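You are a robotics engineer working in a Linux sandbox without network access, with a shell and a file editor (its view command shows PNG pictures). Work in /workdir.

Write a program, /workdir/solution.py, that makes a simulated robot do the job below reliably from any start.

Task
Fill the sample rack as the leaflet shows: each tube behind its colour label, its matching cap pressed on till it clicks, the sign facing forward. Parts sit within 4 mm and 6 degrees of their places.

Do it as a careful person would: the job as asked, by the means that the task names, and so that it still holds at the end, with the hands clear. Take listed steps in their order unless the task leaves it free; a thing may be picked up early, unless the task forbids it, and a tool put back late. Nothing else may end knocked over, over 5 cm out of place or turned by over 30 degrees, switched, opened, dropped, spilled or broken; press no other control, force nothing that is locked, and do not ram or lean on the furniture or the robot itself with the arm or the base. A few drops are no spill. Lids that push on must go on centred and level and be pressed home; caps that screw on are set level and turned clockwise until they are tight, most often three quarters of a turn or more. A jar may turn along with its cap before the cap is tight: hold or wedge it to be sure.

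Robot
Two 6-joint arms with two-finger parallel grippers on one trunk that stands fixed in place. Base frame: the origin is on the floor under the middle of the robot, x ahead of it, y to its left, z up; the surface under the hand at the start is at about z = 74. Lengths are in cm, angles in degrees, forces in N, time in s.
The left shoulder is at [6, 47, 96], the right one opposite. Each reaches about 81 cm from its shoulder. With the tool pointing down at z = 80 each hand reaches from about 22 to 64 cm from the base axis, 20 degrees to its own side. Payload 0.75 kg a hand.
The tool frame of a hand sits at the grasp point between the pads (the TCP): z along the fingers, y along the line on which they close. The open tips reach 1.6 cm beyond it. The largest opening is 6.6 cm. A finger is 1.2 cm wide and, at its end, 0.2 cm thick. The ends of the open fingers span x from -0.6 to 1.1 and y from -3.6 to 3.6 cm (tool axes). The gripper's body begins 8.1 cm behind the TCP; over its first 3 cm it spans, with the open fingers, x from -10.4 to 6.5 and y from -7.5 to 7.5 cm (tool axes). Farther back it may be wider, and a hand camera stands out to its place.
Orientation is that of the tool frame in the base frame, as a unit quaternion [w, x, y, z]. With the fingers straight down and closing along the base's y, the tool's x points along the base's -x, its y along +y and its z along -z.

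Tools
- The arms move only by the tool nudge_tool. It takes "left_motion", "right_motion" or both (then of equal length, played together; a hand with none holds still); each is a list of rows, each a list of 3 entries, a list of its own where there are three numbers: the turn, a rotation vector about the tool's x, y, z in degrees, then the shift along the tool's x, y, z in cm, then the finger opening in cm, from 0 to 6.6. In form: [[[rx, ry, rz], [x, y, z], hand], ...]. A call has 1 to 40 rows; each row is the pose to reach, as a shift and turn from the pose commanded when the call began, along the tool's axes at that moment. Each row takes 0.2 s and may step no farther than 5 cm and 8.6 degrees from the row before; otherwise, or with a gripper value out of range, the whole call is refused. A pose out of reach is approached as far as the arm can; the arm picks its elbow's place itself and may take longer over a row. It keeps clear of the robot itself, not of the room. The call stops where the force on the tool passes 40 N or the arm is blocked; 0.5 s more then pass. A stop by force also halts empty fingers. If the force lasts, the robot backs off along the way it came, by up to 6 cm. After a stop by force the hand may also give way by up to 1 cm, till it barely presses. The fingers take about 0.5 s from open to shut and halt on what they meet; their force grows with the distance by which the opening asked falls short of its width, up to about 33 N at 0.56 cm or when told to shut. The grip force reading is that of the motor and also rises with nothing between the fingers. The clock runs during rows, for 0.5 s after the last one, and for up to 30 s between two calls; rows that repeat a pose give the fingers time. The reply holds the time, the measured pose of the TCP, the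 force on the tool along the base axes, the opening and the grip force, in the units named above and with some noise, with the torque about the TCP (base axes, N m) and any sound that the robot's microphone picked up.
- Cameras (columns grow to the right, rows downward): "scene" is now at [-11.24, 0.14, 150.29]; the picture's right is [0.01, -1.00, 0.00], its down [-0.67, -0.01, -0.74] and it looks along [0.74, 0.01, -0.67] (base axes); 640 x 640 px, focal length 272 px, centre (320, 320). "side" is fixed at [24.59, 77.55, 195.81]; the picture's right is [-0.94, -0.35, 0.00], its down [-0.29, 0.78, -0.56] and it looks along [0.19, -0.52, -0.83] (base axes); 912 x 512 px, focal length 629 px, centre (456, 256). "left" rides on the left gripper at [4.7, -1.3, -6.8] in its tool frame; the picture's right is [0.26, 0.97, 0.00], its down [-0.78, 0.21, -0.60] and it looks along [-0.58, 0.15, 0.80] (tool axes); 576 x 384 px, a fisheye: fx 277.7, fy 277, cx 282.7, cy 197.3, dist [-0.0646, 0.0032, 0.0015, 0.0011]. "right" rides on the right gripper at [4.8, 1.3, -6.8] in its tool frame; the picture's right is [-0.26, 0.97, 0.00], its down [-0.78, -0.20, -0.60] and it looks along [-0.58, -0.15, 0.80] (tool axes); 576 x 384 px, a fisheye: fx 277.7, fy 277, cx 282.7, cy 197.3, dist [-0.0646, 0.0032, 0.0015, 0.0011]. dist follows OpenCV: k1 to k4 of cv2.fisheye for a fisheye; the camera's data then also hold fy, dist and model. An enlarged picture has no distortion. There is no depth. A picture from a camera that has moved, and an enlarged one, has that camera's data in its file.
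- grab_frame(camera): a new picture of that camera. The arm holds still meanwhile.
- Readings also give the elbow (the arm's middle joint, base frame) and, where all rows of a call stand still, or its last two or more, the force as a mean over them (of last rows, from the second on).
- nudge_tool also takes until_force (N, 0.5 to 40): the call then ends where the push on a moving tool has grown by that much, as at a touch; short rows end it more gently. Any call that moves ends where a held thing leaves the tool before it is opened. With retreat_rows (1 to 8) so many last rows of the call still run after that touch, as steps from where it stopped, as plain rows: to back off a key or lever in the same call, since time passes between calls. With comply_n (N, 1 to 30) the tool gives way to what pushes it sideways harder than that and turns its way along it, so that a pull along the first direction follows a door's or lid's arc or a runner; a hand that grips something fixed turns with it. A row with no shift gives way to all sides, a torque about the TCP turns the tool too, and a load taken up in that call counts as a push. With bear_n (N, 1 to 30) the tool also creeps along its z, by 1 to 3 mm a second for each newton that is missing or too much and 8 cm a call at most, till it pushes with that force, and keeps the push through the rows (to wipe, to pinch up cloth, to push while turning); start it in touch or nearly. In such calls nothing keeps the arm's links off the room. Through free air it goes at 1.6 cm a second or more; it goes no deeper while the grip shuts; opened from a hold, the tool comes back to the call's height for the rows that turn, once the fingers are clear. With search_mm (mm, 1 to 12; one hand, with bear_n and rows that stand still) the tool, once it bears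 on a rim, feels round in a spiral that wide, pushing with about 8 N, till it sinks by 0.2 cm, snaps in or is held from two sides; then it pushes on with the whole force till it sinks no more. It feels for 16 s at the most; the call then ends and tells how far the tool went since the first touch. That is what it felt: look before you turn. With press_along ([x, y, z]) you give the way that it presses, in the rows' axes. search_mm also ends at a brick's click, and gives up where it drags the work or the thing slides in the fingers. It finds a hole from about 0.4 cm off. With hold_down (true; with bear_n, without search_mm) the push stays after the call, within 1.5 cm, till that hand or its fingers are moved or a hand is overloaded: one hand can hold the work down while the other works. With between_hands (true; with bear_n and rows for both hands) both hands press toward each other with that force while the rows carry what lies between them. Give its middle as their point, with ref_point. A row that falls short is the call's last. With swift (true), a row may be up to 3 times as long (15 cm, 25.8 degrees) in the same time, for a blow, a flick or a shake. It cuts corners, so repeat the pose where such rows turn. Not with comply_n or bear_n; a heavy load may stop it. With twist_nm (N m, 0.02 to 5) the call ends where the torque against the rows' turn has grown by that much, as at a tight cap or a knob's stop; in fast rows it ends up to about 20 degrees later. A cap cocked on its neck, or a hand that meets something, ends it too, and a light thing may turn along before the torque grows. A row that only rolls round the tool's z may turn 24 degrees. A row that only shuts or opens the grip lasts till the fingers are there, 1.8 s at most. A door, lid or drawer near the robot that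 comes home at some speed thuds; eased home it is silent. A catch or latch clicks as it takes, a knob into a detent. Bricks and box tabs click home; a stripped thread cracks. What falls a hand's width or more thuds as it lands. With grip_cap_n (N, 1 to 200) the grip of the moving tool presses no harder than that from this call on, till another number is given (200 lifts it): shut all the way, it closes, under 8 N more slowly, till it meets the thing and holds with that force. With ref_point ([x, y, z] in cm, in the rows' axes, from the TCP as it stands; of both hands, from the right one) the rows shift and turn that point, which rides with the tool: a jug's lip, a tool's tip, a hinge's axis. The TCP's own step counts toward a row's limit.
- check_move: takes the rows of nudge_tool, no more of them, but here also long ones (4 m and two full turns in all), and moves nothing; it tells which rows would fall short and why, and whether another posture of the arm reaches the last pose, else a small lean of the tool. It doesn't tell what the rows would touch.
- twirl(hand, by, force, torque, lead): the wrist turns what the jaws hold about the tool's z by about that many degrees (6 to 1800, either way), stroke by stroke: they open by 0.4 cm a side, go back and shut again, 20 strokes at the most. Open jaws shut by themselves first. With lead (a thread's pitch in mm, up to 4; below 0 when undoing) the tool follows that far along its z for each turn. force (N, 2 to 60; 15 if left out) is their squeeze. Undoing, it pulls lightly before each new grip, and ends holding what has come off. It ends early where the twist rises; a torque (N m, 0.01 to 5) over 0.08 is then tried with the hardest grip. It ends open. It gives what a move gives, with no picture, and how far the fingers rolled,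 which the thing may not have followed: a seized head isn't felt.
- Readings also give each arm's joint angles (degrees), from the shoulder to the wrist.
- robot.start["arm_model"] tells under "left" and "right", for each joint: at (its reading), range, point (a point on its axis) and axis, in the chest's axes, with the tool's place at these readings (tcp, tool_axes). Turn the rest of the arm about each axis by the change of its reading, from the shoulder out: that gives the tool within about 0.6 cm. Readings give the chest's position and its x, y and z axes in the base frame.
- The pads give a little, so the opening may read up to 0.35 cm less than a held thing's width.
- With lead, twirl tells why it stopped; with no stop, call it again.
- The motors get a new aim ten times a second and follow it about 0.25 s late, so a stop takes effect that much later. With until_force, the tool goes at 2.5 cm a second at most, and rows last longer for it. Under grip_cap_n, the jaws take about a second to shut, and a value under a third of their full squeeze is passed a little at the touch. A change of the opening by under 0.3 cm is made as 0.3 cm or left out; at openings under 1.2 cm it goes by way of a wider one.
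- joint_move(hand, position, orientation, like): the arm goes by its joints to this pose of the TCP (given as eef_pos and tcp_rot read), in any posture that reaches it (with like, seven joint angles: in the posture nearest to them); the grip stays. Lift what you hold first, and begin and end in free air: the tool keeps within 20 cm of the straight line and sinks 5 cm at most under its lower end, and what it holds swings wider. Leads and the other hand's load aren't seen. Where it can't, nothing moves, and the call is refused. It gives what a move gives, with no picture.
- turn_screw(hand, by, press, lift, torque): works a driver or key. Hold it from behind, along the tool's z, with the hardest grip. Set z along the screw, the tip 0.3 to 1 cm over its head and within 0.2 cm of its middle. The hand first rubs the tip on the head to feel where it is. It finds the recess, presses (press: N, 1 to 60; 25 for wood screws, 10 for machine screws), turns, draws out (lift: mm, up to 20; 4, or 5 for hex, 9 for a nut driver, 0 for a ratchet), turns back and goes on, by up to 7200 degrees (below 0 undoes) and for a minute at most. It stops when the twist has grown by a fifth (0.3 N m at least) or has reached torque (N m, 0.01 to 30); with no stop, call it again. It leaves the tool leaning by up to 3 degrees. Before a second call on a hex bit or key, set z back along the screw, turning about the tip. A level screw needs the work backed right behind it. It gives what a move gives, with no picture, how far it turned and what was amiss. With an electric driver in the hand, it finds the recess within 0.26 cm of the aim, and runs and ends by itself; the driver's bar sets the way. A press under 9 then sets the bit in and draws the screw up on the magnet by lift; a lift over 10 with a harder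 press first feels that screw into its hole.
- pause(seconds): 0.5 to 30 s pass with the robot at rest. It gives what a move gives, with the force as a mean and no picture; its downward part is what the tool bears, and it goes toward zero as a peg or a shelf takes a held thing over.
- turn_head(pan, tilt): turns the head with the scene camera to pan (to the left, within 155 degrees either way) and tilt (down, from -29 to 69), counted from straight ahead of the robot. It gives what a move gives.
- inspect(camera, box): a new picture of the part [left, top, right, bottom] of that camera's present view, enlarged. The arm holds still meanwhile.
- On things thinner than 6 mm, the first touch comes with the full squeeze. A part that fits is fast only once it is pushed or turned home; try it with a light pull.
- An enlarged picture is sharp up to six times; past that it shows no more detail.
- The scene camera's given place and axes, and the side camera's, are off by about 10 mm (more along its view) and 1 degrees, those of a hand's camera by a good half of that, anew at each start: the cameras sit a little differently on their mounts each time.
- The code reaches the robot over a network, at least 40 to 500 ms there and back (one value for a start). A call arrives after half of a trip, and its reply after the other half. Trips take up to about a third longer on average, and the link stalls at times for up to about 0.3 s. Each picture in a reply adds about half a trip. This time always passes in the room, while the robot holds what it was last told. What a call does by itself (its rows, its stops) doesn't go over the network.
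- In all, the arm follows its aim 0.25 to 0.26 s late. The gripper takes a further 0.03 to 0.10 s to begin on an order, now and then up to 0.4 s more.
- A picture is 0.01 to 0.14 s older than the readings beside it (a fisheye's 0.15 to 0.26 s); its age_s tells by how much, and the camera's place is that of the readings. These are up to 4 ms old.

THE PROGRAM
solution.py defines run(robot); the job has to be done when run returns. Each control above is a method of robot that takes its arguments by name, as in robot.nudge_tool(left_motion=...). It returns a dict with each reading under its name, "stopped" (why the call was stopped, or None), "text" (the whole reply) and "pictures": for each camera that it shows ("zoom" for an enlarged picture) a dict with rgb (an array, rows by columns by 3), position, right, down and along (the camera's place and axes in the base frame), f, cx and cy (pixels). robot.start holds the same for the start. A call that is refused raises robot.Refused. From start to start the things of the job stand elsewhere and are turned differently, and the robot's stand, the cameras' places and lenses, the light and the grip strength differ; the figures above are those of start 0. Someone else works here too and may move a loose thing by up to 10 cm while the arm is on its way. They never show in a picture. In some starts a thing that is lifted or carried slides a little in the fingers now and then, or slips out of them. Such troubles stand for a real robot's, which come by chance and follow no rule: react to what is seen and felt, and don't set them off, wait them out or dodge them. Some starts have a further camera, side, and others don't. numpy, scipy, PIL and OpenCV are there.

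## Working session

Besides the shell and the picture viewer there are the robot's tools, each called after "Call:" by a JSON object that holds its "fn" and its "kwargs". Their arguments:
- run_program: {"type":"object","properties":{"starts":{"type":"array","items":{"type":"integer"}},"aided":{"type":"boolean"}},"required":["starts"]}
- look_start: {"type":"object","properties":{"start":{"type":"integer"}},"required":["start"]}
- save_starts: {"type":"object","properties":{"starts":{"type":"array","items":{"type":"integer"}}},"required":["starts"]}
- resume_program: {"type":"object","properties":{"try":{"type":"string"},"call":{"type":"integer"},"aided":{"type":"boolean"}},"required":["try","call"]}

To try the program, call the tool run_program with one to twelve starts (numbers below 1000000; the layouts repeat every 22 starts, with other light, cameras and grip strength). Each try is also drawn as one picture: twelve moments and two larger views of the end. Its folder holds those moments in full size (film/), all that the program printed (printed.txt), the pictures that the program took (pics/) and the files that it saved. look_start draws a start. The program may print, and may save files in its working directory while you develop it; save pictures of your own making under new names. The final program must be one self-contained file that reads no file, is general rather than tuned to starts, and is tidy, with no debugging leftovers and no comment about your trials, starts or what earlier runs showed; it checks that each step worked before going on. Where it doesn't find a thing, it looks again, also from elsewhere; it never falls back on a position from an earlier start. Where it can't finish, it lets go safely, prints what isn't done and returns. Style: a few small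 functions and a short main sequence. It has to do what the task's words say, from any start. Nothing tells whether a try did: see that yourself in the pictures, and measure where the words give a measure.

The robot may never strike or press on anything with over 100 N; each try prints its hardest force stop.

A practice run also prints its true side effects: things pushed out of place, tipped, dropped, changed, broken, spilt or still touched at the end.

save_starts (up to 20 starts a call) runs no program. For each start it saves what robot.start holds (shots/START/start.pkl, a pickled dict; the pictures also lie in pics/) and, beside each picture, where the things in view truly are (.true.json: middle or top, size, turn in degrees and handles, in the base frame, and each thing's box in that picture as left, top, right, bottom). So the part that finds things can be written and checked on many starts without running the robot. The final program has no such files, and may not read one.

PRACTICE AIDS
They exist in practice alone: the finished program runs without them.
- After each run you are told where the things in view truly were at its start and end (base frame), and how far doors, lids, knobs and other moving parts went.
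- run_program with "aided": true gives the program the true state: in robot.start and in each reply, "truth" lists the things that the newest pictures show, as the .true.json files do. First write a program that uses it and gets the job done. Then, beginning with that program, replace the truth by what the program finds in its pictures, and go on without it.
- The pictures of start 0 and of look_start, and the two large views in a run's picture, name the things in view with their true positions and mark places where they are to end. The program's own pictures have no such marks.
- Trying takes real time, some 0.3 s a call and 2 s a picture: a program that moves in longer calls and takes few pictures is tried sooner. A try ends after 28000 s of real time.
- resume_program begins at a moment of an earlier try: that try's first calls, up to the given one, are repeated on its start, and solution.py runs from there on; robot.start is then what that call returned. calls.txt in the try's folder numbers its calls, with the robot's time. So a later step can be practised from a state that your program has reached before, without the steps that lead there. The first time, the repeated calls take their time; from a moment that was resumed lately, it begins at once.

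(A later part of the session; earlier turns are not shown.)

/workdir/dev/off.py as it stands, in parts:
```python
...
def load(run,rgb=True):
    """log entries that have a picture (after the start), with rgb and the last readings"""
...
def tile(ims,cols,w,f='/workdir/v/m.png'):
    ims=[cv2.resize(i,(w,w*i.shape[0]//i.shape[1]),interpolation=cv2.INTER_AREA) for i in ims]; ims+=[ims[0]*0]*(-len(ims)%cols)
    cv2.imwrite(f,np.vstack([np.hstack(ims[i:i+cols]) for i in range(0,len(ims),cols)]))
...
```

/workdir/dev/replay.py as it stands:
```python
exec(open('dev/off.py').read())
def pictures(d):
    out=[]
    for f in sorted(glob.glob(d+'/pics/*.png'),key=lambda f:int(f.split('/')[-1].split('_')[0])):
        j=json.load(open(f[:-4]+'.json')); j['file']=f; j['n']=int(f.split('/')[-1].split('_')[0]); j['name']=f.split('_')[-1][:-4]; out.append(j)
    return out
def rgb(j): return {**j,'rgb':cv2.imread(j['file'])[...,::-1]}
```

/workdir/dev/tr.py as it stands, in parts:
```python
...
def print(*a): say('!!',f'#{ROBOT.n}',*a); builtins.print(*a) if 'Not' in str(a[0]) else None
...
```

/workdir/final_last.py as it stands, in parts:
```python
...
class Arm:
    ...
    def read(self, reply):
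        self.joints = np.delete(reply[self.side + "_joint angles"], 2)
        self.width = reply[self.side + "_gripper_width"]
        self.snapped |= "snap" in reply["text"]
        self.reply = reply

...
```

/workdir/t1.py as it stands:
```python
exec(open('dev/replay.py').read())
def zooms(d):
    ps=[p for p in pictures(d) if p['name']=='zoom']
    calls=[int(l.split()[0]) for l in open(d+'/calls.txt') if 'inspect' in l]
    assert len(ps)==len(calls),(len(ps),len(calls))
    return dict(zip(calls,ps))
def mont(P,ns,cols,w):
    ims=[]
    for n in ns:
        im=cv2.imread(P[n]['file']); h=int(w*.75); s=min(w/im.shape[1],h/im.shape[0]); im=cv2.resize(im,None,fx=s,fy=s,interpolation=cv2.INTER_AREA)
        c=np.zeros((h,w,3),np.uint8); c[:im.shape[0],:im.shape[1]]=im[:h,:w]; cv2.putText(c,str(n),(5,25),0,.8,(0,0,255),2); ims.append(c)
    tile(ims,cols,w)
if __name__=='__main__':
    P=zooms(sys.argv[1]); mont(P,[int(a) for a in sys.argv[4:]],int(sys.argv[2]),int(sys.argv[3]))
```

View /workdir/v/m.png

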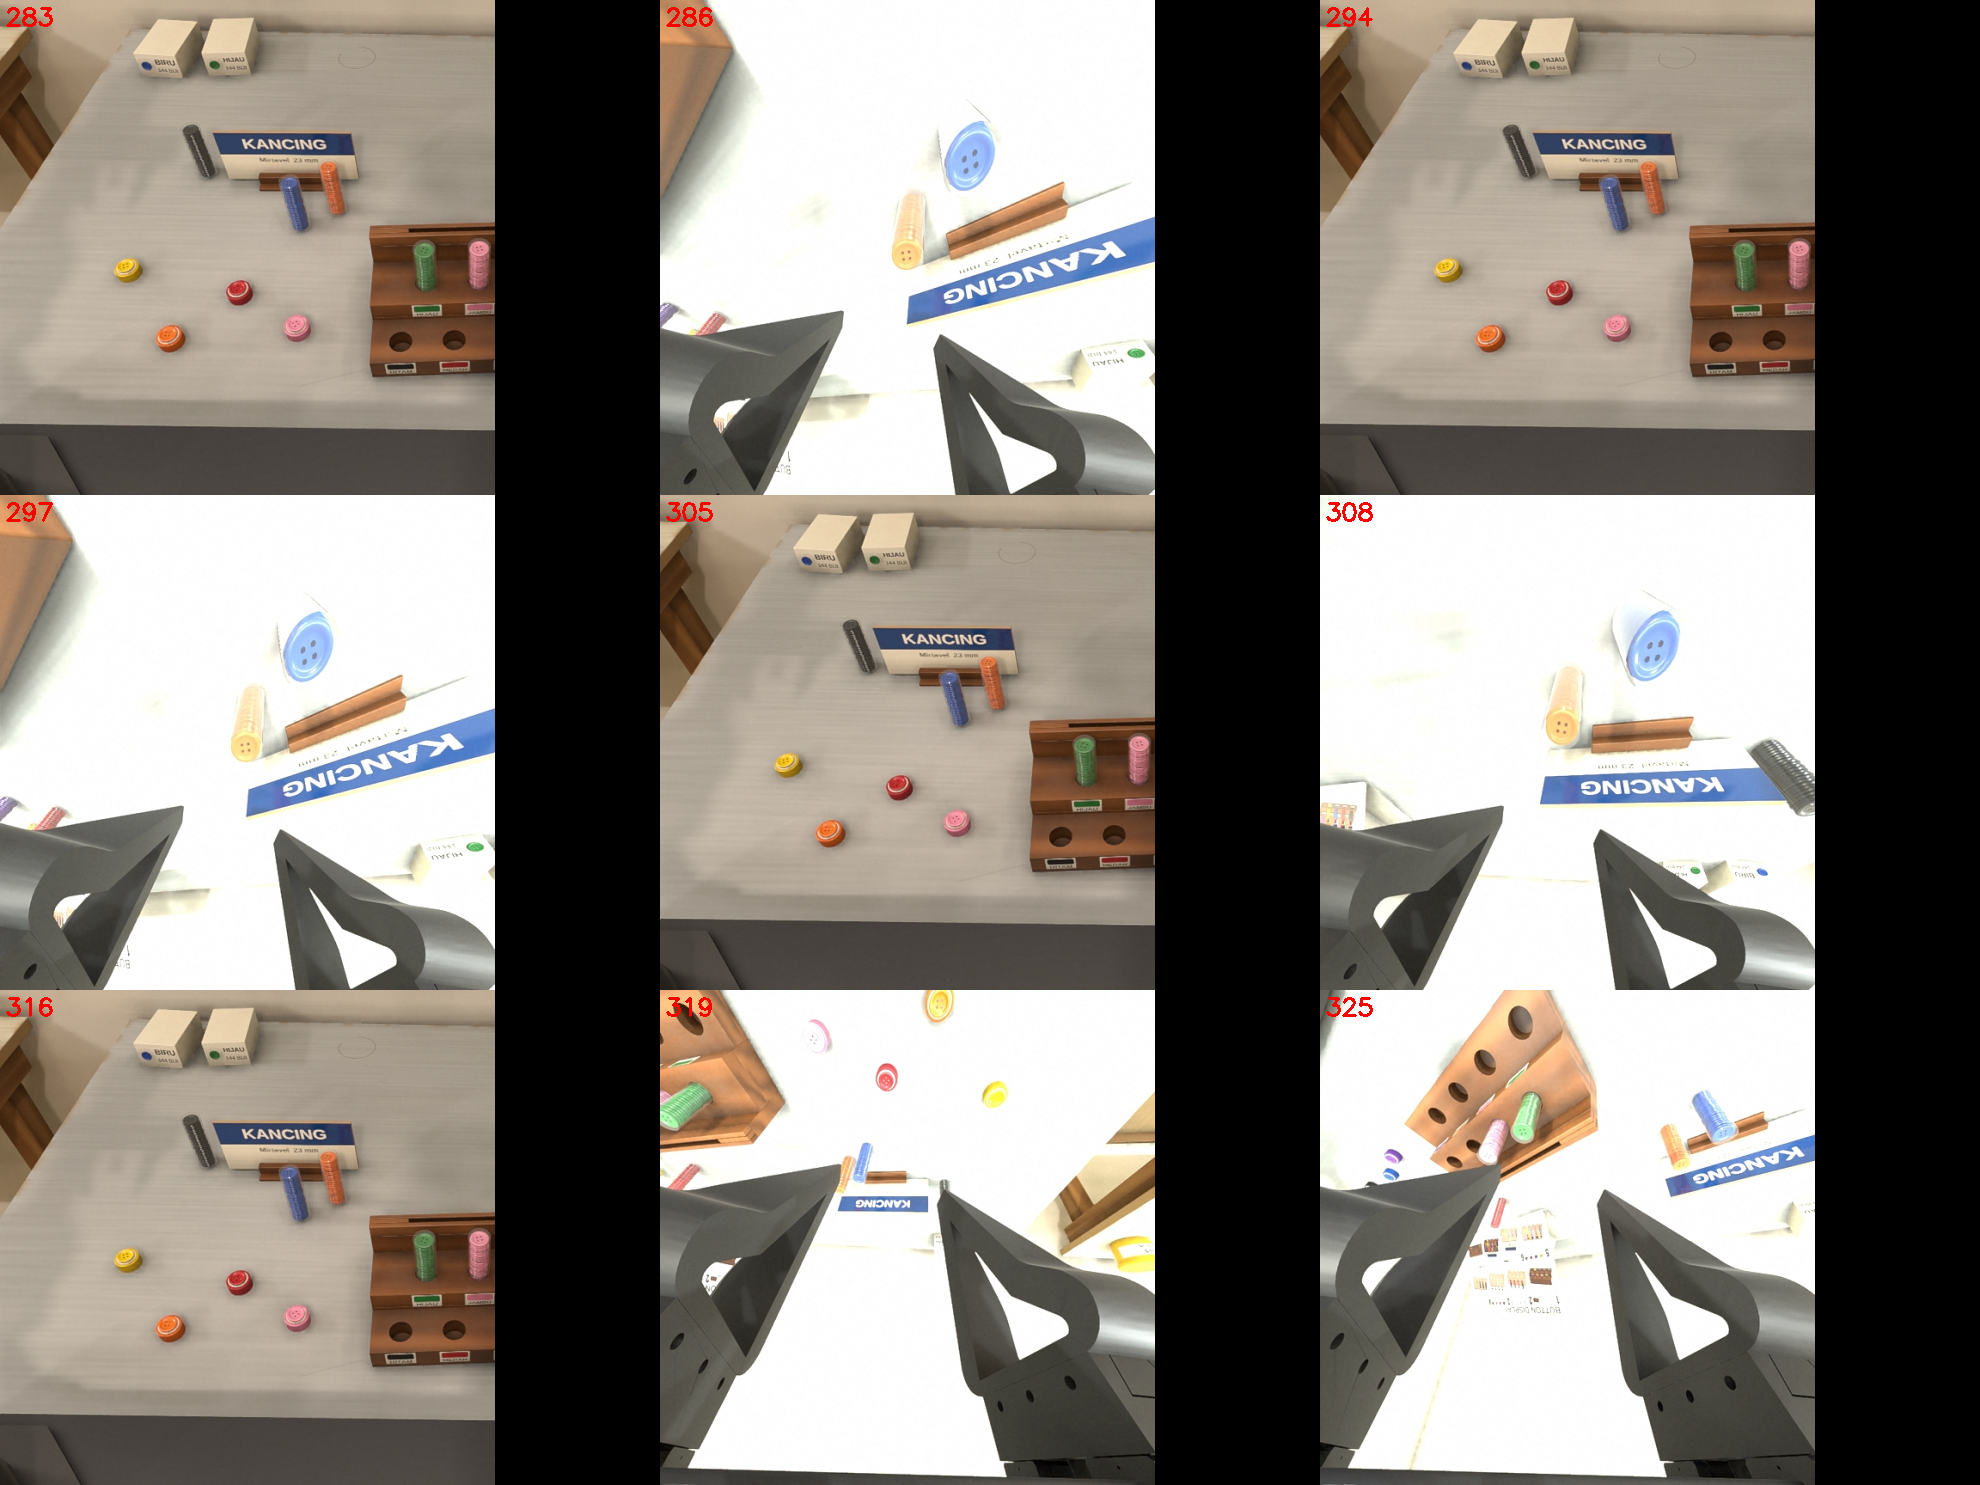

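```bash
cd /workdir && cat > t2.py <<'E'
exec(open('dev/replay.py').read())
import os
rows={}
for d in sorted(glob.glob('runs/*_start*')):
    n=int(d.split('start')[1].split('_')[0]) if d.split('start')[1].split('_')[0].isdigit() else None
    if n is None or int(d[5:8])<36: continue
    fs=sorted(glob.glob(d+'/pics/*_zoom.json'),key=lambda f:int(f.split('/')[-1].split('_')[0]))
    if len(fs)<60 or n in rows: continue
    acc={'l':[],'r':[],'h':[]}
    for f in fs[:40]:
        j=json.load(open(f)); p=j['position']
        k='h' if p[2]>135 else None
        if k is None:
            im=None
            k='l' if len(acc['r'])==0 and p[1]>-3 else 'r'
        if len(acc[k])>=4 and k!='l': continue
        im=cv2.imread(f[:-5]+'.png')[::4,::4].reshape(-1,3)
        acc[k].append(((im.min(1)>=250).mean(),np.percentile(im.min(1),75)))
    out=d+'/printed.txt'; t=open(out).read() if os.path.exists(out) else ''
    if os.path.exists(d+'/out.txt'): t=''.join(l for l in open(d+'/out.txt') if l.startswith('!!'))
    rows[n]=(d,{k:np.median(v,0) if v else [0,0] for k,v in acc.items()},[l for l in t.split('\n') if 'moved' in l or 'not where' in l])
for n,(d,a,t) in sorted(rows.items(),key=lambda r:-max(v[0]+v[1]/1e3 for v in r[1][1].values()))[:30]:
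    print(d,*[f'{k} {v[0]:.2f} {v[1]:.0f}' for k,v in a.items()],'|'.join(x[-28:] for x in t)[:120])
print(len(rows))
E
timeout 500 python t2.py
```

```text
runs/060_start165 l 0.49 254 r 0.69 255 h 0.00 155 the pink cap has been moved|he yellow cap has been moved|nge tube is not where it was|nge tube is not where it was|nge t
runs/055_start132 l 0.06 222 r 0.00 218 h 0.00 190 
runs/037_start53 l 0.00 149 r 0.00 167 h 0.00 221 he purple cap has been moved
runs/060_start171 l 0.00 160 r 0.00 160 h 0.00 214 the pink cap has been moved
runs/051_start98 l 0.00 173 r 0.00 192 h 0.00 208 he yellow cap has been moved
runs/060_start170 l 0.00 185 r 0.00 190 h 0.00 206 
runs/038_start61 l 0.00 166 r 0.00 178 h 0.00 206 
runs/054_start126 l 0.00 167 r 0.00 180 h 0.00 206 
runs/054_start129 l 0.00 193 r 0.00 202 h 0.00 180 
runs/059_start156 l 0.00 188 r 0.00 202 h 0.00 198 
runs/039_start73 l 0.00 171 r 0.00 198 h 0.00 168 
runs/055_start138 l 0.00 171 r 0.00 174 h 0.00 194 the pink cap has been moved
runs/052_start99 l 0.00 191 r 0.00 193 h 0.00 148 he yellow cap has been moved
runs/060_start173 l 0.00 177 r 0.00 168 h 0.00 196 
runs/038_start64 l 0.00 165 r 0.00 165 h 0.00 194 
runs/054_start125 l 0.00 183 r 0.00 196 h 0.00 188 he purple cap has been moved
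runs/036_start47 l 0.00 187 r 0.00 195 h 0.00 186 he black tube has been moved|he black tube has been moved|he black tube has been moved|he black tube has been moved
runs/059_start155 l 0.00 175 r 0.00 194 h 0.00 166 
runs/055_start139 l 0.00 160 r 0.00 168 h 0.00 192 
runs/053_start113 l 0.00 192 r 0.00 189 h 0.00 146 he purple cap has been moved
runs/060_start172 l 0.00 164 r 0.00 167 h 0.00 192 
runs/060_start169 l 0.00 163 r 0.00 156 h 0.00 191 
runs/048_start81 l 0.00 191 r 0.00 184 h 0.00 184 
runs/036_start34 l 0.00 163 r 0.00 158 h 0.00 190 
runs/052_start102 l 0.00 176 r 0.00 164 h 0.00 190 
runs/053_start111 l 0.00 168 r 0.00 175 h 0.00 187 
runs/056_start149 l 0.00 181 r 0.00 169 h 0.00 187 
runs/059_start166 l 0.00 171 r 0.00 180 h 0.00 186 he yellow cap has been moved
runs/050_start89 l 0.00 160 r 0.00 168 h 0.00 186  the pink cap has been moved|the rack is not where it was|the rack is not where it was|the rack is not where it was|the 
runs/050_start88 l 0.00 157 r 0.00 165 h 0.00 184 
136
```

```bash
cd /workdir && cat > t3.py <<'E'
exec(open('t1.py').read().split("if __name__")[0])
d='runs/060_start165'; P=zooms(d)
for i,k in enumerate(['left','right','scene','side']): P[i]={'file':f'{d}/pics/000_{k}.png'}
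mont(P,[0,1,2,3,8,10,13,15,36,38,59,61,113,115,149,175,230,232,236,242],5,400)
E
python t3.py
```

```text
(no output)
```

View /workdir/v/m.png

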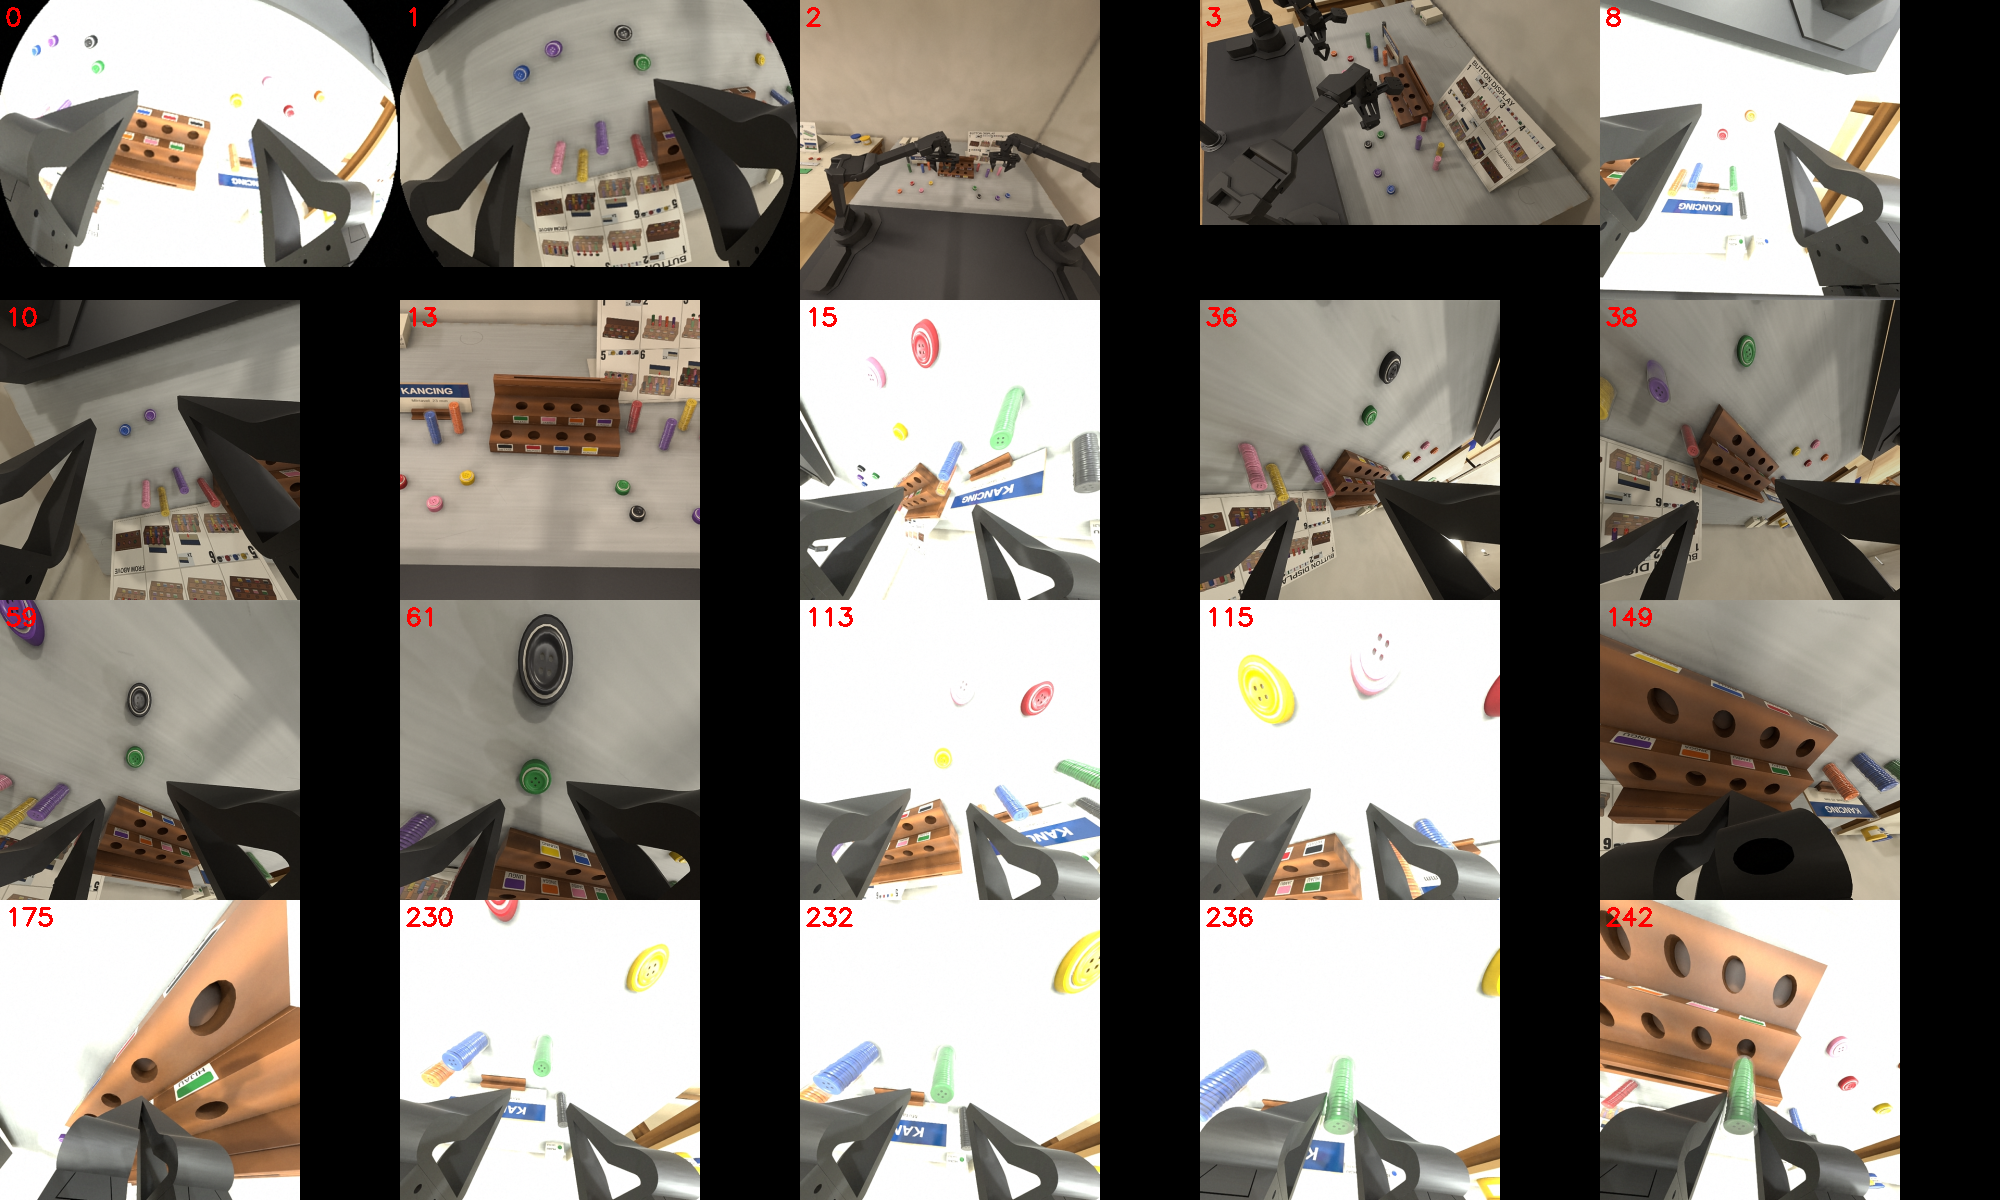

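```bash
cd /workdir && cat > t4.py <<'E'
import glob,cv2,numpy as np
rows={}
for d in sorted(glob.glob('runs/*_start*'))+glob.glob('shots/*'):
    s=d.split('start')[-1].split('/')[-1].split('_')[0]
    if not s.isdigit(): continue
    for k in ('left','right','scene'):
        fs=glob.glob(f'{d}/pics/000_{k}.png')
        if not fs: continue
        im=cv2.imread(fs[0]); g=im.mean(2)
        rows[int(s),k]=(np.percentile(g,85),(im.min(2)>=250).mean(),np.percentile(g,[40,50,60]).round(),g.mean().round(),(g<60).mean().round(2))
print(len(rows)//3)
for (n,k),v in sorted(rows.items(),key=lambda r:-r[1][0]-r[1][1])[:14]: print(n,n%22,k,*v)
print('dark')
for (n,k),v in sorted(rows.items(),key=lambda r:r[1][0])[:6]: print(n,n%22,k,*v)
print('layout 11')
for (n,k),v in sorted(rows.items()):
    if n%22==11 and k=='left': print(n,k,*v)
E
python t4.py
```

```text
173
165 11 left 255.0 0.5514413339120371 [186. 253. 254.] 186.0 0.09
73 7 left 249.33333333333334 0.08618616174768519 [105. 184. 210.] 149.0 0.27
132 0 left 248.66666666666666 0.06493236400462964 [102. 187. 220.] 149.0 0.29
124 14 left 246.33333333333334 0.04451045283564815 [109. 201. 219.] 153.0 0.27
141 9 left 237.33333333333334 0.0025951244212962963 [108. 185. 207.] 144.0 0.3
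125 15 left 237.0 0.05101182725694445 [ 97. 183. 207.] 144.0 0.29
113 3 left 236.33333333333334 0.028049045138888888 [146. 195. 211.] 151.0 0.27
126 16 left 236.0 0.026606807002314815 [118. 185. 207.] 145.0 0.31
7 7 left 230.33333333333334 0.015995732060185185 [ 92. 178. 198.] 139.0 0.31
47 3 left 228.33333333333334 0.01436812789351852 [106. 178. 202.] 143.0 0.27
61 17 right 228.33333333333334 0.006343135127314815 [132. 179. 197.] 144.0 0.28
99 11 left 228.33333333333334 0.004855685763888889 [100. 185. 200.] 140.0 0.31
53 9 right 228.33333333333334 0.0 [158. 188. 205.] 150.0 0.24
53 9 scene 227.66666666666666 0.01020751953125 [163. 188. 200.] 166.0 0.05
dark
10 10 scene 115.33333333333333 0.0 [ 77.  97. 104.] 82.0 0.36
50 6 scene 115.66666666666667 0.0 [ 76.  99. 107.] 83.0 0.36
84 18 right 124.33333333333333 0.0 [ 87. 101. 107.] 80.0 0.33
94 6 scene 129.66666666666666 0.0 [ 61. 104. 115.] 88.0 0.4
109 21 scene 133.0 0.0 [ 60.  93. 118.] 88.0 0.4
118 8 scene 133.0 0.0 [100. 116. 122.] 97.0 0.29
layout 11
11 left 209.33333333333334 0.0 [110. 176. 194.] 133.0 0.32
33 left 178.66666666666666 0.0005289713541666666 [ 73. 141. 156.] 110.0 0.36
55 left 195.33333333333334 0.00026222511574074077 [ 91. 159. 173.] 122.0 0.34
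77 left 216.33333333333334 0.003639503761574074 [106. 166. 189.] 135.0 0.3
99 left 228.33333333333334 0.004855685763888889 [100. 185. 200.] 140.0 0.31
121 left 178.33333333333334 0.0 [ 81. 142. 160.] 111.0 0.35
143 left 186.0 0.0012749565972222222 [ 88. 128. 161.] 115.0 0.34
165 left 255.0 0.5514413339120371 [186. 253. 254.] 186.0 0.09
```

```bash
cd /workdir && cat src/j_rack.py src/k_sign.py
```

```text
# ---------------------------------------------------------------- bringing the rack within reach of both arms

RACK_GOAL = frame(turn(Z, -90), [35.5, -1.5, TABLE])
FRICTION_CENTRE, GYRATION = 1.5j, 15.0
PIN = np.array([0.4, 0, -0.05])
FENCE = np.array([(x, y, TABLE) for x in (19, 70, 74, 78) for y in span(40, 4)])


def flat(points):
    """Points of the table's plane as complex numbers."""
    return points[..., 0] + 1j * points[..., 1]


def dragged(centre, heading, hole, way, length):
    """The rack's centre and heading after a finger in one of its holes has gone a length along a way."""
    lever = heading * (hole - FRICTION_CENTRE)
    before = np.angle(lever / way)
    after = 2 * np.arctan(np.tan(before / 2) * np.exp(-abs(lever) * length / (GYRATION ** 2 + abs(lever) ** 2)))
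    turned = heading * np.exp(1j * (after - before))
    return centre + heading * hole + way * length - turned * hole, turned


def gaps(centre, heading, points):
    local = (np.csingle(flat(points)) - np.csingle(centre[..., None])) / np.csingle(heading[..., None])
    return np.maximum(abs(local.real) - 15, abs(local.imag) - 7.3)


def astray(centre, heading):
    return abs(centre - flat(RACK_GOAL[:3, 3])) + 20 * abs(np.angle(heading / flat(RACK_GOAL[:3, 0])))


def rack_at(centre, heading):
    return frame(turn(Z, np.angle(heading, deg=True)), [centre.real, centre.imag, TABLE])


def pins_for(bench, hole):
    """The tool's poses, in the rack's frame, with shut fingers in a hole and the rest of the hand clear."""
    pins, points = [], bench.hands[0].points(0)
    filled = [bench.rack] + [part for part in bench.tubes + bench.caps if part.done]
    for tilt, spin in itertools.product((0, 8, 16, 24), range(0, 360, 15)):
        pin = frame(leaning(spin, tilt), hole) @ shift(-PIN)
        bulk = apply(bench.rack.pose @ pin, points[points[:, 2] < -1.6])
        pins += [pin] * int(min(thing.distance(bulk).min() for thing in filled) > 0.6)
    return np.array(pins).reshape(-1, 4, 4)


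def plan_strokes(bench, pins):
    """A beam search for few strokes that take the rack to its goal: each is a hand, a hole and the rack's poses."""
    compass, lengths = np.exp(1j * np.radians(range(0, 360, 15))), np.r_[0:4, 4:21:2]
    leans = np.array([(flat(-HAND * choice[:, :3, 2])[:, None] / compass).real.max(0, initial=-99) for choice in pins])
    holes, shoulders = flat(HOLES)[:, None, None], flat(np.array([hand.shoulder for hand in bench.hands]))
    fence = np.vstack([FENCE, apply(bench.sign.pose, bench.sign.hull(2.5))[::2],
                       apply(bench.foot.pose, bench.foot.hull())])
    parts = np.array([part.pose[:3, 3] for part in bench.tubes + bench.caps if not part.done]).reshape(-1, 3)
    centres, headings = flat(bench.rack.pose[None, :3, 3]), flat(bench.rack.pose[None, :3, 0])
    least = np.minimum(gaps(centres, headings, fence)[0] - 0.7, 3)
    plans, costs, moved = [[]], np.zeros(1), gaps(flat(RACK_GOAL[None, :3, 3]), flat(RACK_GOAL[None, :3, 0]), parts) < 6
    for _ in range(7):
        centre, heading = dragged(centres[:, None, None, None], headings[:, None, None, None],
                                  holes, compass[:, None], lengths)
        toward = (shoulders[:, None, None, None, None] - centre) / heading - holes
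        reach = abs(toward) - leans[np.arange(8)[:, None, None], np.int32(np.round(np.angle(toward, deg=True) / 15))]
        allowed = np.logical_and.accumulate((reach < 58) & (gaps(centre, heading, fence) > least).all(-1), -1)
        swept = np.logical_or.accumulate(gaps(centre, heading, parts) < 5, 3) | moved[:, None, None, None]
        cost = costs[:, None, None, None] + 0.05 * lengths + 0.5 * np.maximum.accumulate(reach - 54, -1).clip(0)
        rank = np.where(allowed & (lengths > 0), cost + 1.5 * swept.sum(-1) + astray(centre, heading), np.inf)
        order = np.unravel_index(np.argsort(rank, None)[:min(np.isfinite(rank).sum(), 4000)], rank.shape)
        cells = np.round(centre[order[1:]] / 3) + 100 * np.round(np.angle(heading[order[1:]]) * 6)
        best = tuple(index[np.sort(np.unique(cells, return_index=True)[1])[:24]] for index in order)
        plans = [plans[b] + [(h, k, list(map(rack_at, centre[b, k, w, :n + 1], heading[b, k, w, :n + 1])))]
                 for h, b, k, w, n in zip(*best)]
        centres, headings, costs, moved = centre[best[1:]], heading[best[1:]], cost[best], swept[best[1:]]
        if not plans or astray(centres, headings).min() < 1.5:
            break
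    return plans and plans[np.argmax(astray(centres, headings) < 1.5)]


def choose_stroke(bench):
    """The hand, the tool's pose in the rack's frame and the rack's poses for the next stroke, or None."""
    pins = [pins_for(bench, hole) for hole in HOLES]
    while strokes := plan_strokes(bench, pins):
        index, hole, poses = strokes[0]
        hand, covered = bench.hands[index], lattice([(-15, -7.3, 0), (15, 7.3, 0)], 5)
        bench.keep_free = np.vstack([apply(pose, covered) for *_, way in strokes for pose in way[::2]])
        for end in range(len(poses), 1, -1):
            costs = [strain(hand, [poses[0] @ pin, poses[end - 1] @ pin], 0, [bench.sign])
                     + (angle(pin[:3, 2], -Z) / 20) ** 2 for pin in pins[hole]]
            if min(costs) < TIGHT:
                return hand, pins[hole][np.argmin(costs)], poses[:end]
        pins[hole] = pins[hole][:0]
    return None


def drag(bench, hand, pin, poses):
    """Sets the shut fingers into a hole and draws the rack through some poses."""
    bench.park(*[other for other in bench.hands if other is not hand])
    hand.opening = 0
    bench.go_above(hand, poses[0] @ pin)
    bench.rack_from(hand.look())
    hand.move(shift(5 * Z) @ poses[0] @ pin)
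    rack = bench.rack_from(hand.look())
    path = [shift(apply(rack @ pin, PIN) - apply(poses[0] @ pin, PIN)) @ pose @ pin for pose in poses]
    hand.move(path[0] @ shift(-2.4 * Z), 1)
    hand.settle(path[0] @ shift(-2.4 * Z), within=0.2)
    hand.move(path[0], 0.5, free=False)
    lack = hand.pose[2, 3] - path[0][2, 3]
    trace('pin', hand, path[0])
    if lack > 0.8:
        raise Mishap("the fingers missed the rack's hole")
    for index in [*range(1, len(path)), -1]:
        risen = hand.pose[2, 3] - path[index][2, 3]
        if risen > 1.1 or hand.reply["stopped"]:
            break
        hand.push(shift(np.clip(risen, 0, 0.7) * Z) @ path[index])
        bench.set_rack(poses[index])
        trace('pin', hand, path[index])
    hand.relax()
    bench.rise(hand)


def stroke(bench, hand, pin, poses):
    """Sets aside a part that is in the rack's way, or else draws the rack one stroke toward its goal."""
    sweep = np.vstack([apply(pose, bench.rack.hull(2)) for pose in poses])
    bulk = np.vstack([apply(pose @ pin, hand.points(0)) for pose in poses])
    for part in bench.loose(bench.tubes + bench.caps):
        needed = min(3.5, bench.rack.distance(apply(part.pose, part.hull())).min() - 0.5)
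        if part.distance(sweep).min() < needed or part.distance(bulk).min() < 2:
            return set_down(bench, take(bench, part))
    drag(bench, hand, pin, poses)


def bring_rack(bench, within):
    """Looks over the table, and draws the rack toward its goal till it is near enough or can go no nearer."""
    for _ in range(40):
        bench.survey()
        trace('survey', bench)
        choice = astray(flat(bench.rack.pose[:3, 3]), flat(bench.rack.pose[:3, 0])) > within and choose_stroke(bench)
        if not choice:
            return
        stroke(bench, *choice)


# ---------------------------------------------------------------- the sign

FOOT_EDGE, SIGN_BACK, SIGN_THICKNESS = np.array([0, -2, -0.5]), np.array([0, 0.25, 9.5]), 0.5
SIGN_SEAT = SLOT - SLOT_DEPTH * Z


def sign_grip(hand, x, lean, depth=2.1):
    """The tool's pose in the sign's frame, with the fingers over its top edge and leaning along it."""
    return frame(leaning(90 - 90 * hand.sign, lean), [hand.sign * x, 0, 9.5]) @ shift([-0.2, 0, depth])


def tipping_poses(sign, grip, tip, slant):
    """The tool's way round the sign's top edge, tipping it forward with its foot into the grip, and out of the foot."""
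    def straddle(share, opening):
        """The far pad lies on the top edge."""
        top = FOOT_EDGE + turn(X, share * tip) @ (SIGN_BACK - FOOT_EDGE)
        axes = turn(X, slant + share * (tip - slant))
        return sign @ frame(axes, top) @ shift([0, -opening / 2, -9.5]) @ grip @ shift((share - 1) * 2 * Z)

    cosine, sine = np.cos(np.radians(slant)), np.sin(np.radians(slant))
    gap = (6.6 * cosine - 1.7 * sine - SIGN_THICKNESS) / (1 + cosine)
    poses = list(map(straddle, (0, 1 / 3, 2 / 3, 1, 1), (6.6 - 2 * gap, 4.8, 3.2, 1.8, SIGN_THICKNESS)))
    return [poses[0] @ shift(-5 * Z), *poses, shift(sign[:3, :3] @ turn(X, tip) @ (2.5 * Z)) @ poses[-1]]


def plan_tipping(bench):
    """The hand, its grip, and the small tip and slant that bring the sign's top edge well within reach."""
    def cost(option):
        hand, x, lean, tip, slant = option
        margin = min(map(hand.margin, tipping_poses(bench.sign.pose, sign_grip(hand, x, lean), tip, slant)))
        awkward = 2 * abs(x) + 0.05 * abs(lean - 20) + 0.4 * tip + 0.1 * slant
        return awkward + 0.3 * max(12 - margin, 0) ** 2 + hand.whim()

    options = itertools.product(bench.hands, (0, -3, 3), range(-30, 31, 10), range(0, 46, 5), range(20, 57, 6))
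    best = min(options, key=cost)
    if cost(best) > 75:
        raise Mishap("the sign is out of reach")
    trace('tipping', best[0].side, *best[1:])
    return best[0], sign_grip(*best[:3]), *best[3:]


def take_sign(bench):
    sign, (hand, grip, tip, slant) = bench.sign, plan_tipping(bench)
    above = hand.drawn_in(tipping_poses(sign.pose, grip, tip, slant)[0])
    hand.opening = 6.6
    bench.go_above(hand, above)
    hand.move(above)
    view = hand.look(FINGERS)
    guess = align(view, sign_outline, sign.pose, np.eye(4), [0, 0, span(4, 2), span(1.5, 0.3), span(1.5, 0.3), 0], 3)[1]
    pose, support, _ = fit([view], sign_outline, guess, [0.3, 0.5, 3, 1, 1, 0.3])
    trace('sign', pose, support)
    if support < 0.45:
        raise Mishap("the sign is not where it was")
    for pose, opening in zip(tipping_poses(pose, grip, tip, slant), (6.6, 6.6, 4.8, 3.2, 1.8, 0, 0)):
        hand.opening = opening
        hand.move(hand.drawn_in(pose), 0.7, free=opening > 5)
        trace('tip', hand, pose)
    if hand.width < 0.2:
        raise Mishap("the fingers missed the sign")
    hand.load, hand.hold = sign, inverse(grip)
    bench.rise(hand)


def sign_in_view(view, guess):
    """The sign's pose as the head sees it, given the plane in which it stands."""
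    pinch = shift(8 * Z)
    guess = align(view, sign_outline, guess, pinch, [0, span(36, 2), 0, span(3, 0.3), 0, span(3.9, 0.3)], 3)[1]
    pose, support, _ = fit([view], sign_outline, guess, [0, 5, 0, 1, 0, 1], pinch)
    trace('sign', pose, support)
    if support < 0.3:
        raise Mishap("the sign is not to be seen")
    return pose


def bring_sign(bench, hand, place):
    """Carries the sign high above a place and measures how it sits in the fingers; gives the head's view."""
    pose = bench.raised(hand, place @ inverse(hand.hold))
    bench.go_above(hand, pose)
    hand.move(pose)
    if not 0.2 < hand.width < 0.8:
        raise Mishap("the sign is not in the fingers")
    view = bench.head.look((pose @ hand.hold)[:3, 3] - 2.5 * Z, 22)
    hand.hold = inverse(hand.pose) @ sign_in_view(view, hand.pose @ hand.hold)
    return view


def stand_sign(bench, hand):
    """Stands the sign on the table, loose between the fingers."""
    place = frame(turn(Z, -90), [42, 34 * hand.sign, TABLE])
    bring_sign(bench, hand, place)
    hand.move(shift(0.8 * Z) @ place @ inverse(hand.hold), 1)
    hand.move(shift(-0.2 * Z) @ place @ inverse(hand.hold), 0.25, free=False)
    trace('stood', hand, place)
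    hand.relax()
    pose = frame(place[:3, :3], [*(hand.pose @ hand.hold)[:2, 3], TABLE])
    hand.grip(1.5)
    return pose


def regrip_sign(bench, hand, grip):
    pose = stand_sign(bench, hand)
    hand.move(pose @ grip, 1)
    hand.settle(pose @ grip, within=0.25)
    hand.grip(0)
    hand.hold = inverse(grip)
    trace('regrip', hand, pose)
    return pose


def slot_in(hand, seat):
    """Hooks a lower corner of the sign into the slot, slides it to the slot's end, and lowers the rest after it."""
    steps = [(14, 5, 9.2, 0.25, 0.9), (14, 5, 9.2, 0.25, -0.5), (14, 5, 9.2, -0.7, -0.6), (0, 4, 9.2, -0.35, -0.8),
             (0, 4, 10.4, -0.25, -0.9), (0, 4, 10.3, -0.25, -1.6), (0, 0, 10, -0.25, -SLOT_DEPTH - 0.1)]
    end = -hand.sign
    keys = [seat @ frame(turn(X, slant) @ turn(Y, end * dip), [end * x, y, z + SLOT_DEPTH])
            for slant, dip, x, y, z in steps]
    thread_in(hand, keys, np.array([10 * end, -0.25, 0]))


def sign_seated(bench, skew=1.2):
    """Whether the head sees the sign level and all the way down, its pale face hiding the slot but not the wall."""
    view = bench.head.look(apply(bench.rack.pose, SLOT), 22)
    seat = bench.rack_from(view) @ shift(SIGN_SEAT)
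    miss = untwist(inverse(seat) @ sign_in_view(view, seat))
    lines = apply(seat, lattice([(-9, -1.3, SLOT_DEPTH), (9, 0, SLOT_DEPTH)], 1.5))
    wall, slot = np.median(sample(view.rgb[..., 2], view.pixels(lines)).reshape(2, -1), 1)
    trace('miss', miss, round(slot / wall, 2))
    return abs(miss[1]) < skew and norm(miss[3:]) < 0.45 and slot > 1.7 * wall


def release_sign(bench, hand):
    """Opens the fingers little by little; takes the sign again unless it stays seated."""
    hand.relax()
    for opening in (0.9, 1.3, 3.2):
        hand.grip(opening)
    if sign_seated(bench):
        hand.load, bench.sign.pose, bench.sign.done = None, bench.rack.pose @ shift(SIGN_SEAT), True
    else:
        hand.grip(0)
    return bench.sign.done


def place_sign(bench):
    bench.survey()
    if not any(hand.load for hand in bench.hands):
        take_sign(bench)
    hand = next(hand for hand in bench.hands if hand.load)
    grip = sign_grip(hand, -2.8, 20, 3.1)
    for aside in (0, -0.45, 0.45):
        for place in (regrip_sign(bench, hand, grip), bench.rack.pose @ shift(SLOT)):
            view = bring_sign(bench, hand, place)
            trace('signhold', hand)
            if angle((hand.hold @ grip)[:3, 2], Z) > 8 or norm((hand.hold @ grip)[:3, 3]) > 1.5:
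                raise Mishap("the sign has slid in the fingers")
        slot_in(hand, bench.rack_from(view) @ shift(SIGN_SEAT + aside * Y))
        if sign_seated(bench, 1.6) and release_sign(bench, hand):
            return bench.rise(hand)
    raise Mishap("the sign does not go into its slot")
```

```bash
cd /workdir && cat > t5.py <<'E'
exec(open('t1.py').read().split("if __name__")[0])
d='runs/060_start165'; P=zooms(d)
def box(n,x,y,h):  # x,y as a share of the picture
    im=cv2.imread(P[n]['file']); H,W=im.shape[:2]; x,y,h=int(x*W),int(y*H),int(h*W)
    c=cv2.copyMakeBorder(im,h,h,h,h,cv2.BORDER_CONSTANT)[y:y+2*h,x:x+2*h]; return c
crops=[box(113,.54,.3,.08),box(115,.58,.2,.15),box(115,.22,.3,.15),box(113,.79,.32,.09),box(286,.5,.46,.11),box(319,.32,.09,.06),box(319,.56,.04,.06),box(230,.12,.52,.14),box(15,.25,.25,.09),box(325,.07,.35,.06)]
out=[]
for f in (lambda c:c, lambda c:np.uint8(np.clip(255-(255-np.float32(cv2.GaussianBlur(c,(0,0),1)))*5,0,255))):
    out+=[cv2.resize(f(c),(400,400),interpolation=cv2.INTER_CUBIC) for c in crops]
tile(out,5,380)
print(cv2.imread(P[113]['file']).shape)
for c in crops:
    b=cv2.GaussianBlur(np.float32(c[...,::-1]),(0,0),1); h=len(b)//2
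    print(*[b[h+int(i*h),h+int(j*h)].round().astype(int) for i,j in((0,0),(-.2,.1),(.2,-.1),(.1,.2),(-.9,.9))])
E
python t5.py
```

```text
(576, 576, 3)
[254 254 254] [255 255 254] [254 254 254] [255 255 254] [255 255 255]
[254 254 254] [254 253 254] [255 254 255] [255 254 255] [254 254 254]
[255 255 103] [255 255 123] [247 245 144] [254 253 151] [254 255 255]
[247 127 133] [250 155 159] [248 209 210] [253 177 177] [254 254 254]
[253 220 165] [253 233 187] [253 225 164] [253 225 181] [183 221 253]
[254 251 254] [253 235 246] [239 232 234] [250 243 249] [255 254 255]
[254 251 169] [254 237 130] [247 236 133] [253 248 160] [0 0 0]
[255 255 255] [255 255 255] [253 252 247] [158 191 253] [255 254 255]
[248 233 241] [251 209 236] [241 229 235] [250 222 235] [254 255 255]
[255 255 255] [255 255 255] [254 255 254] [254 254 255] [255 255 255]
```

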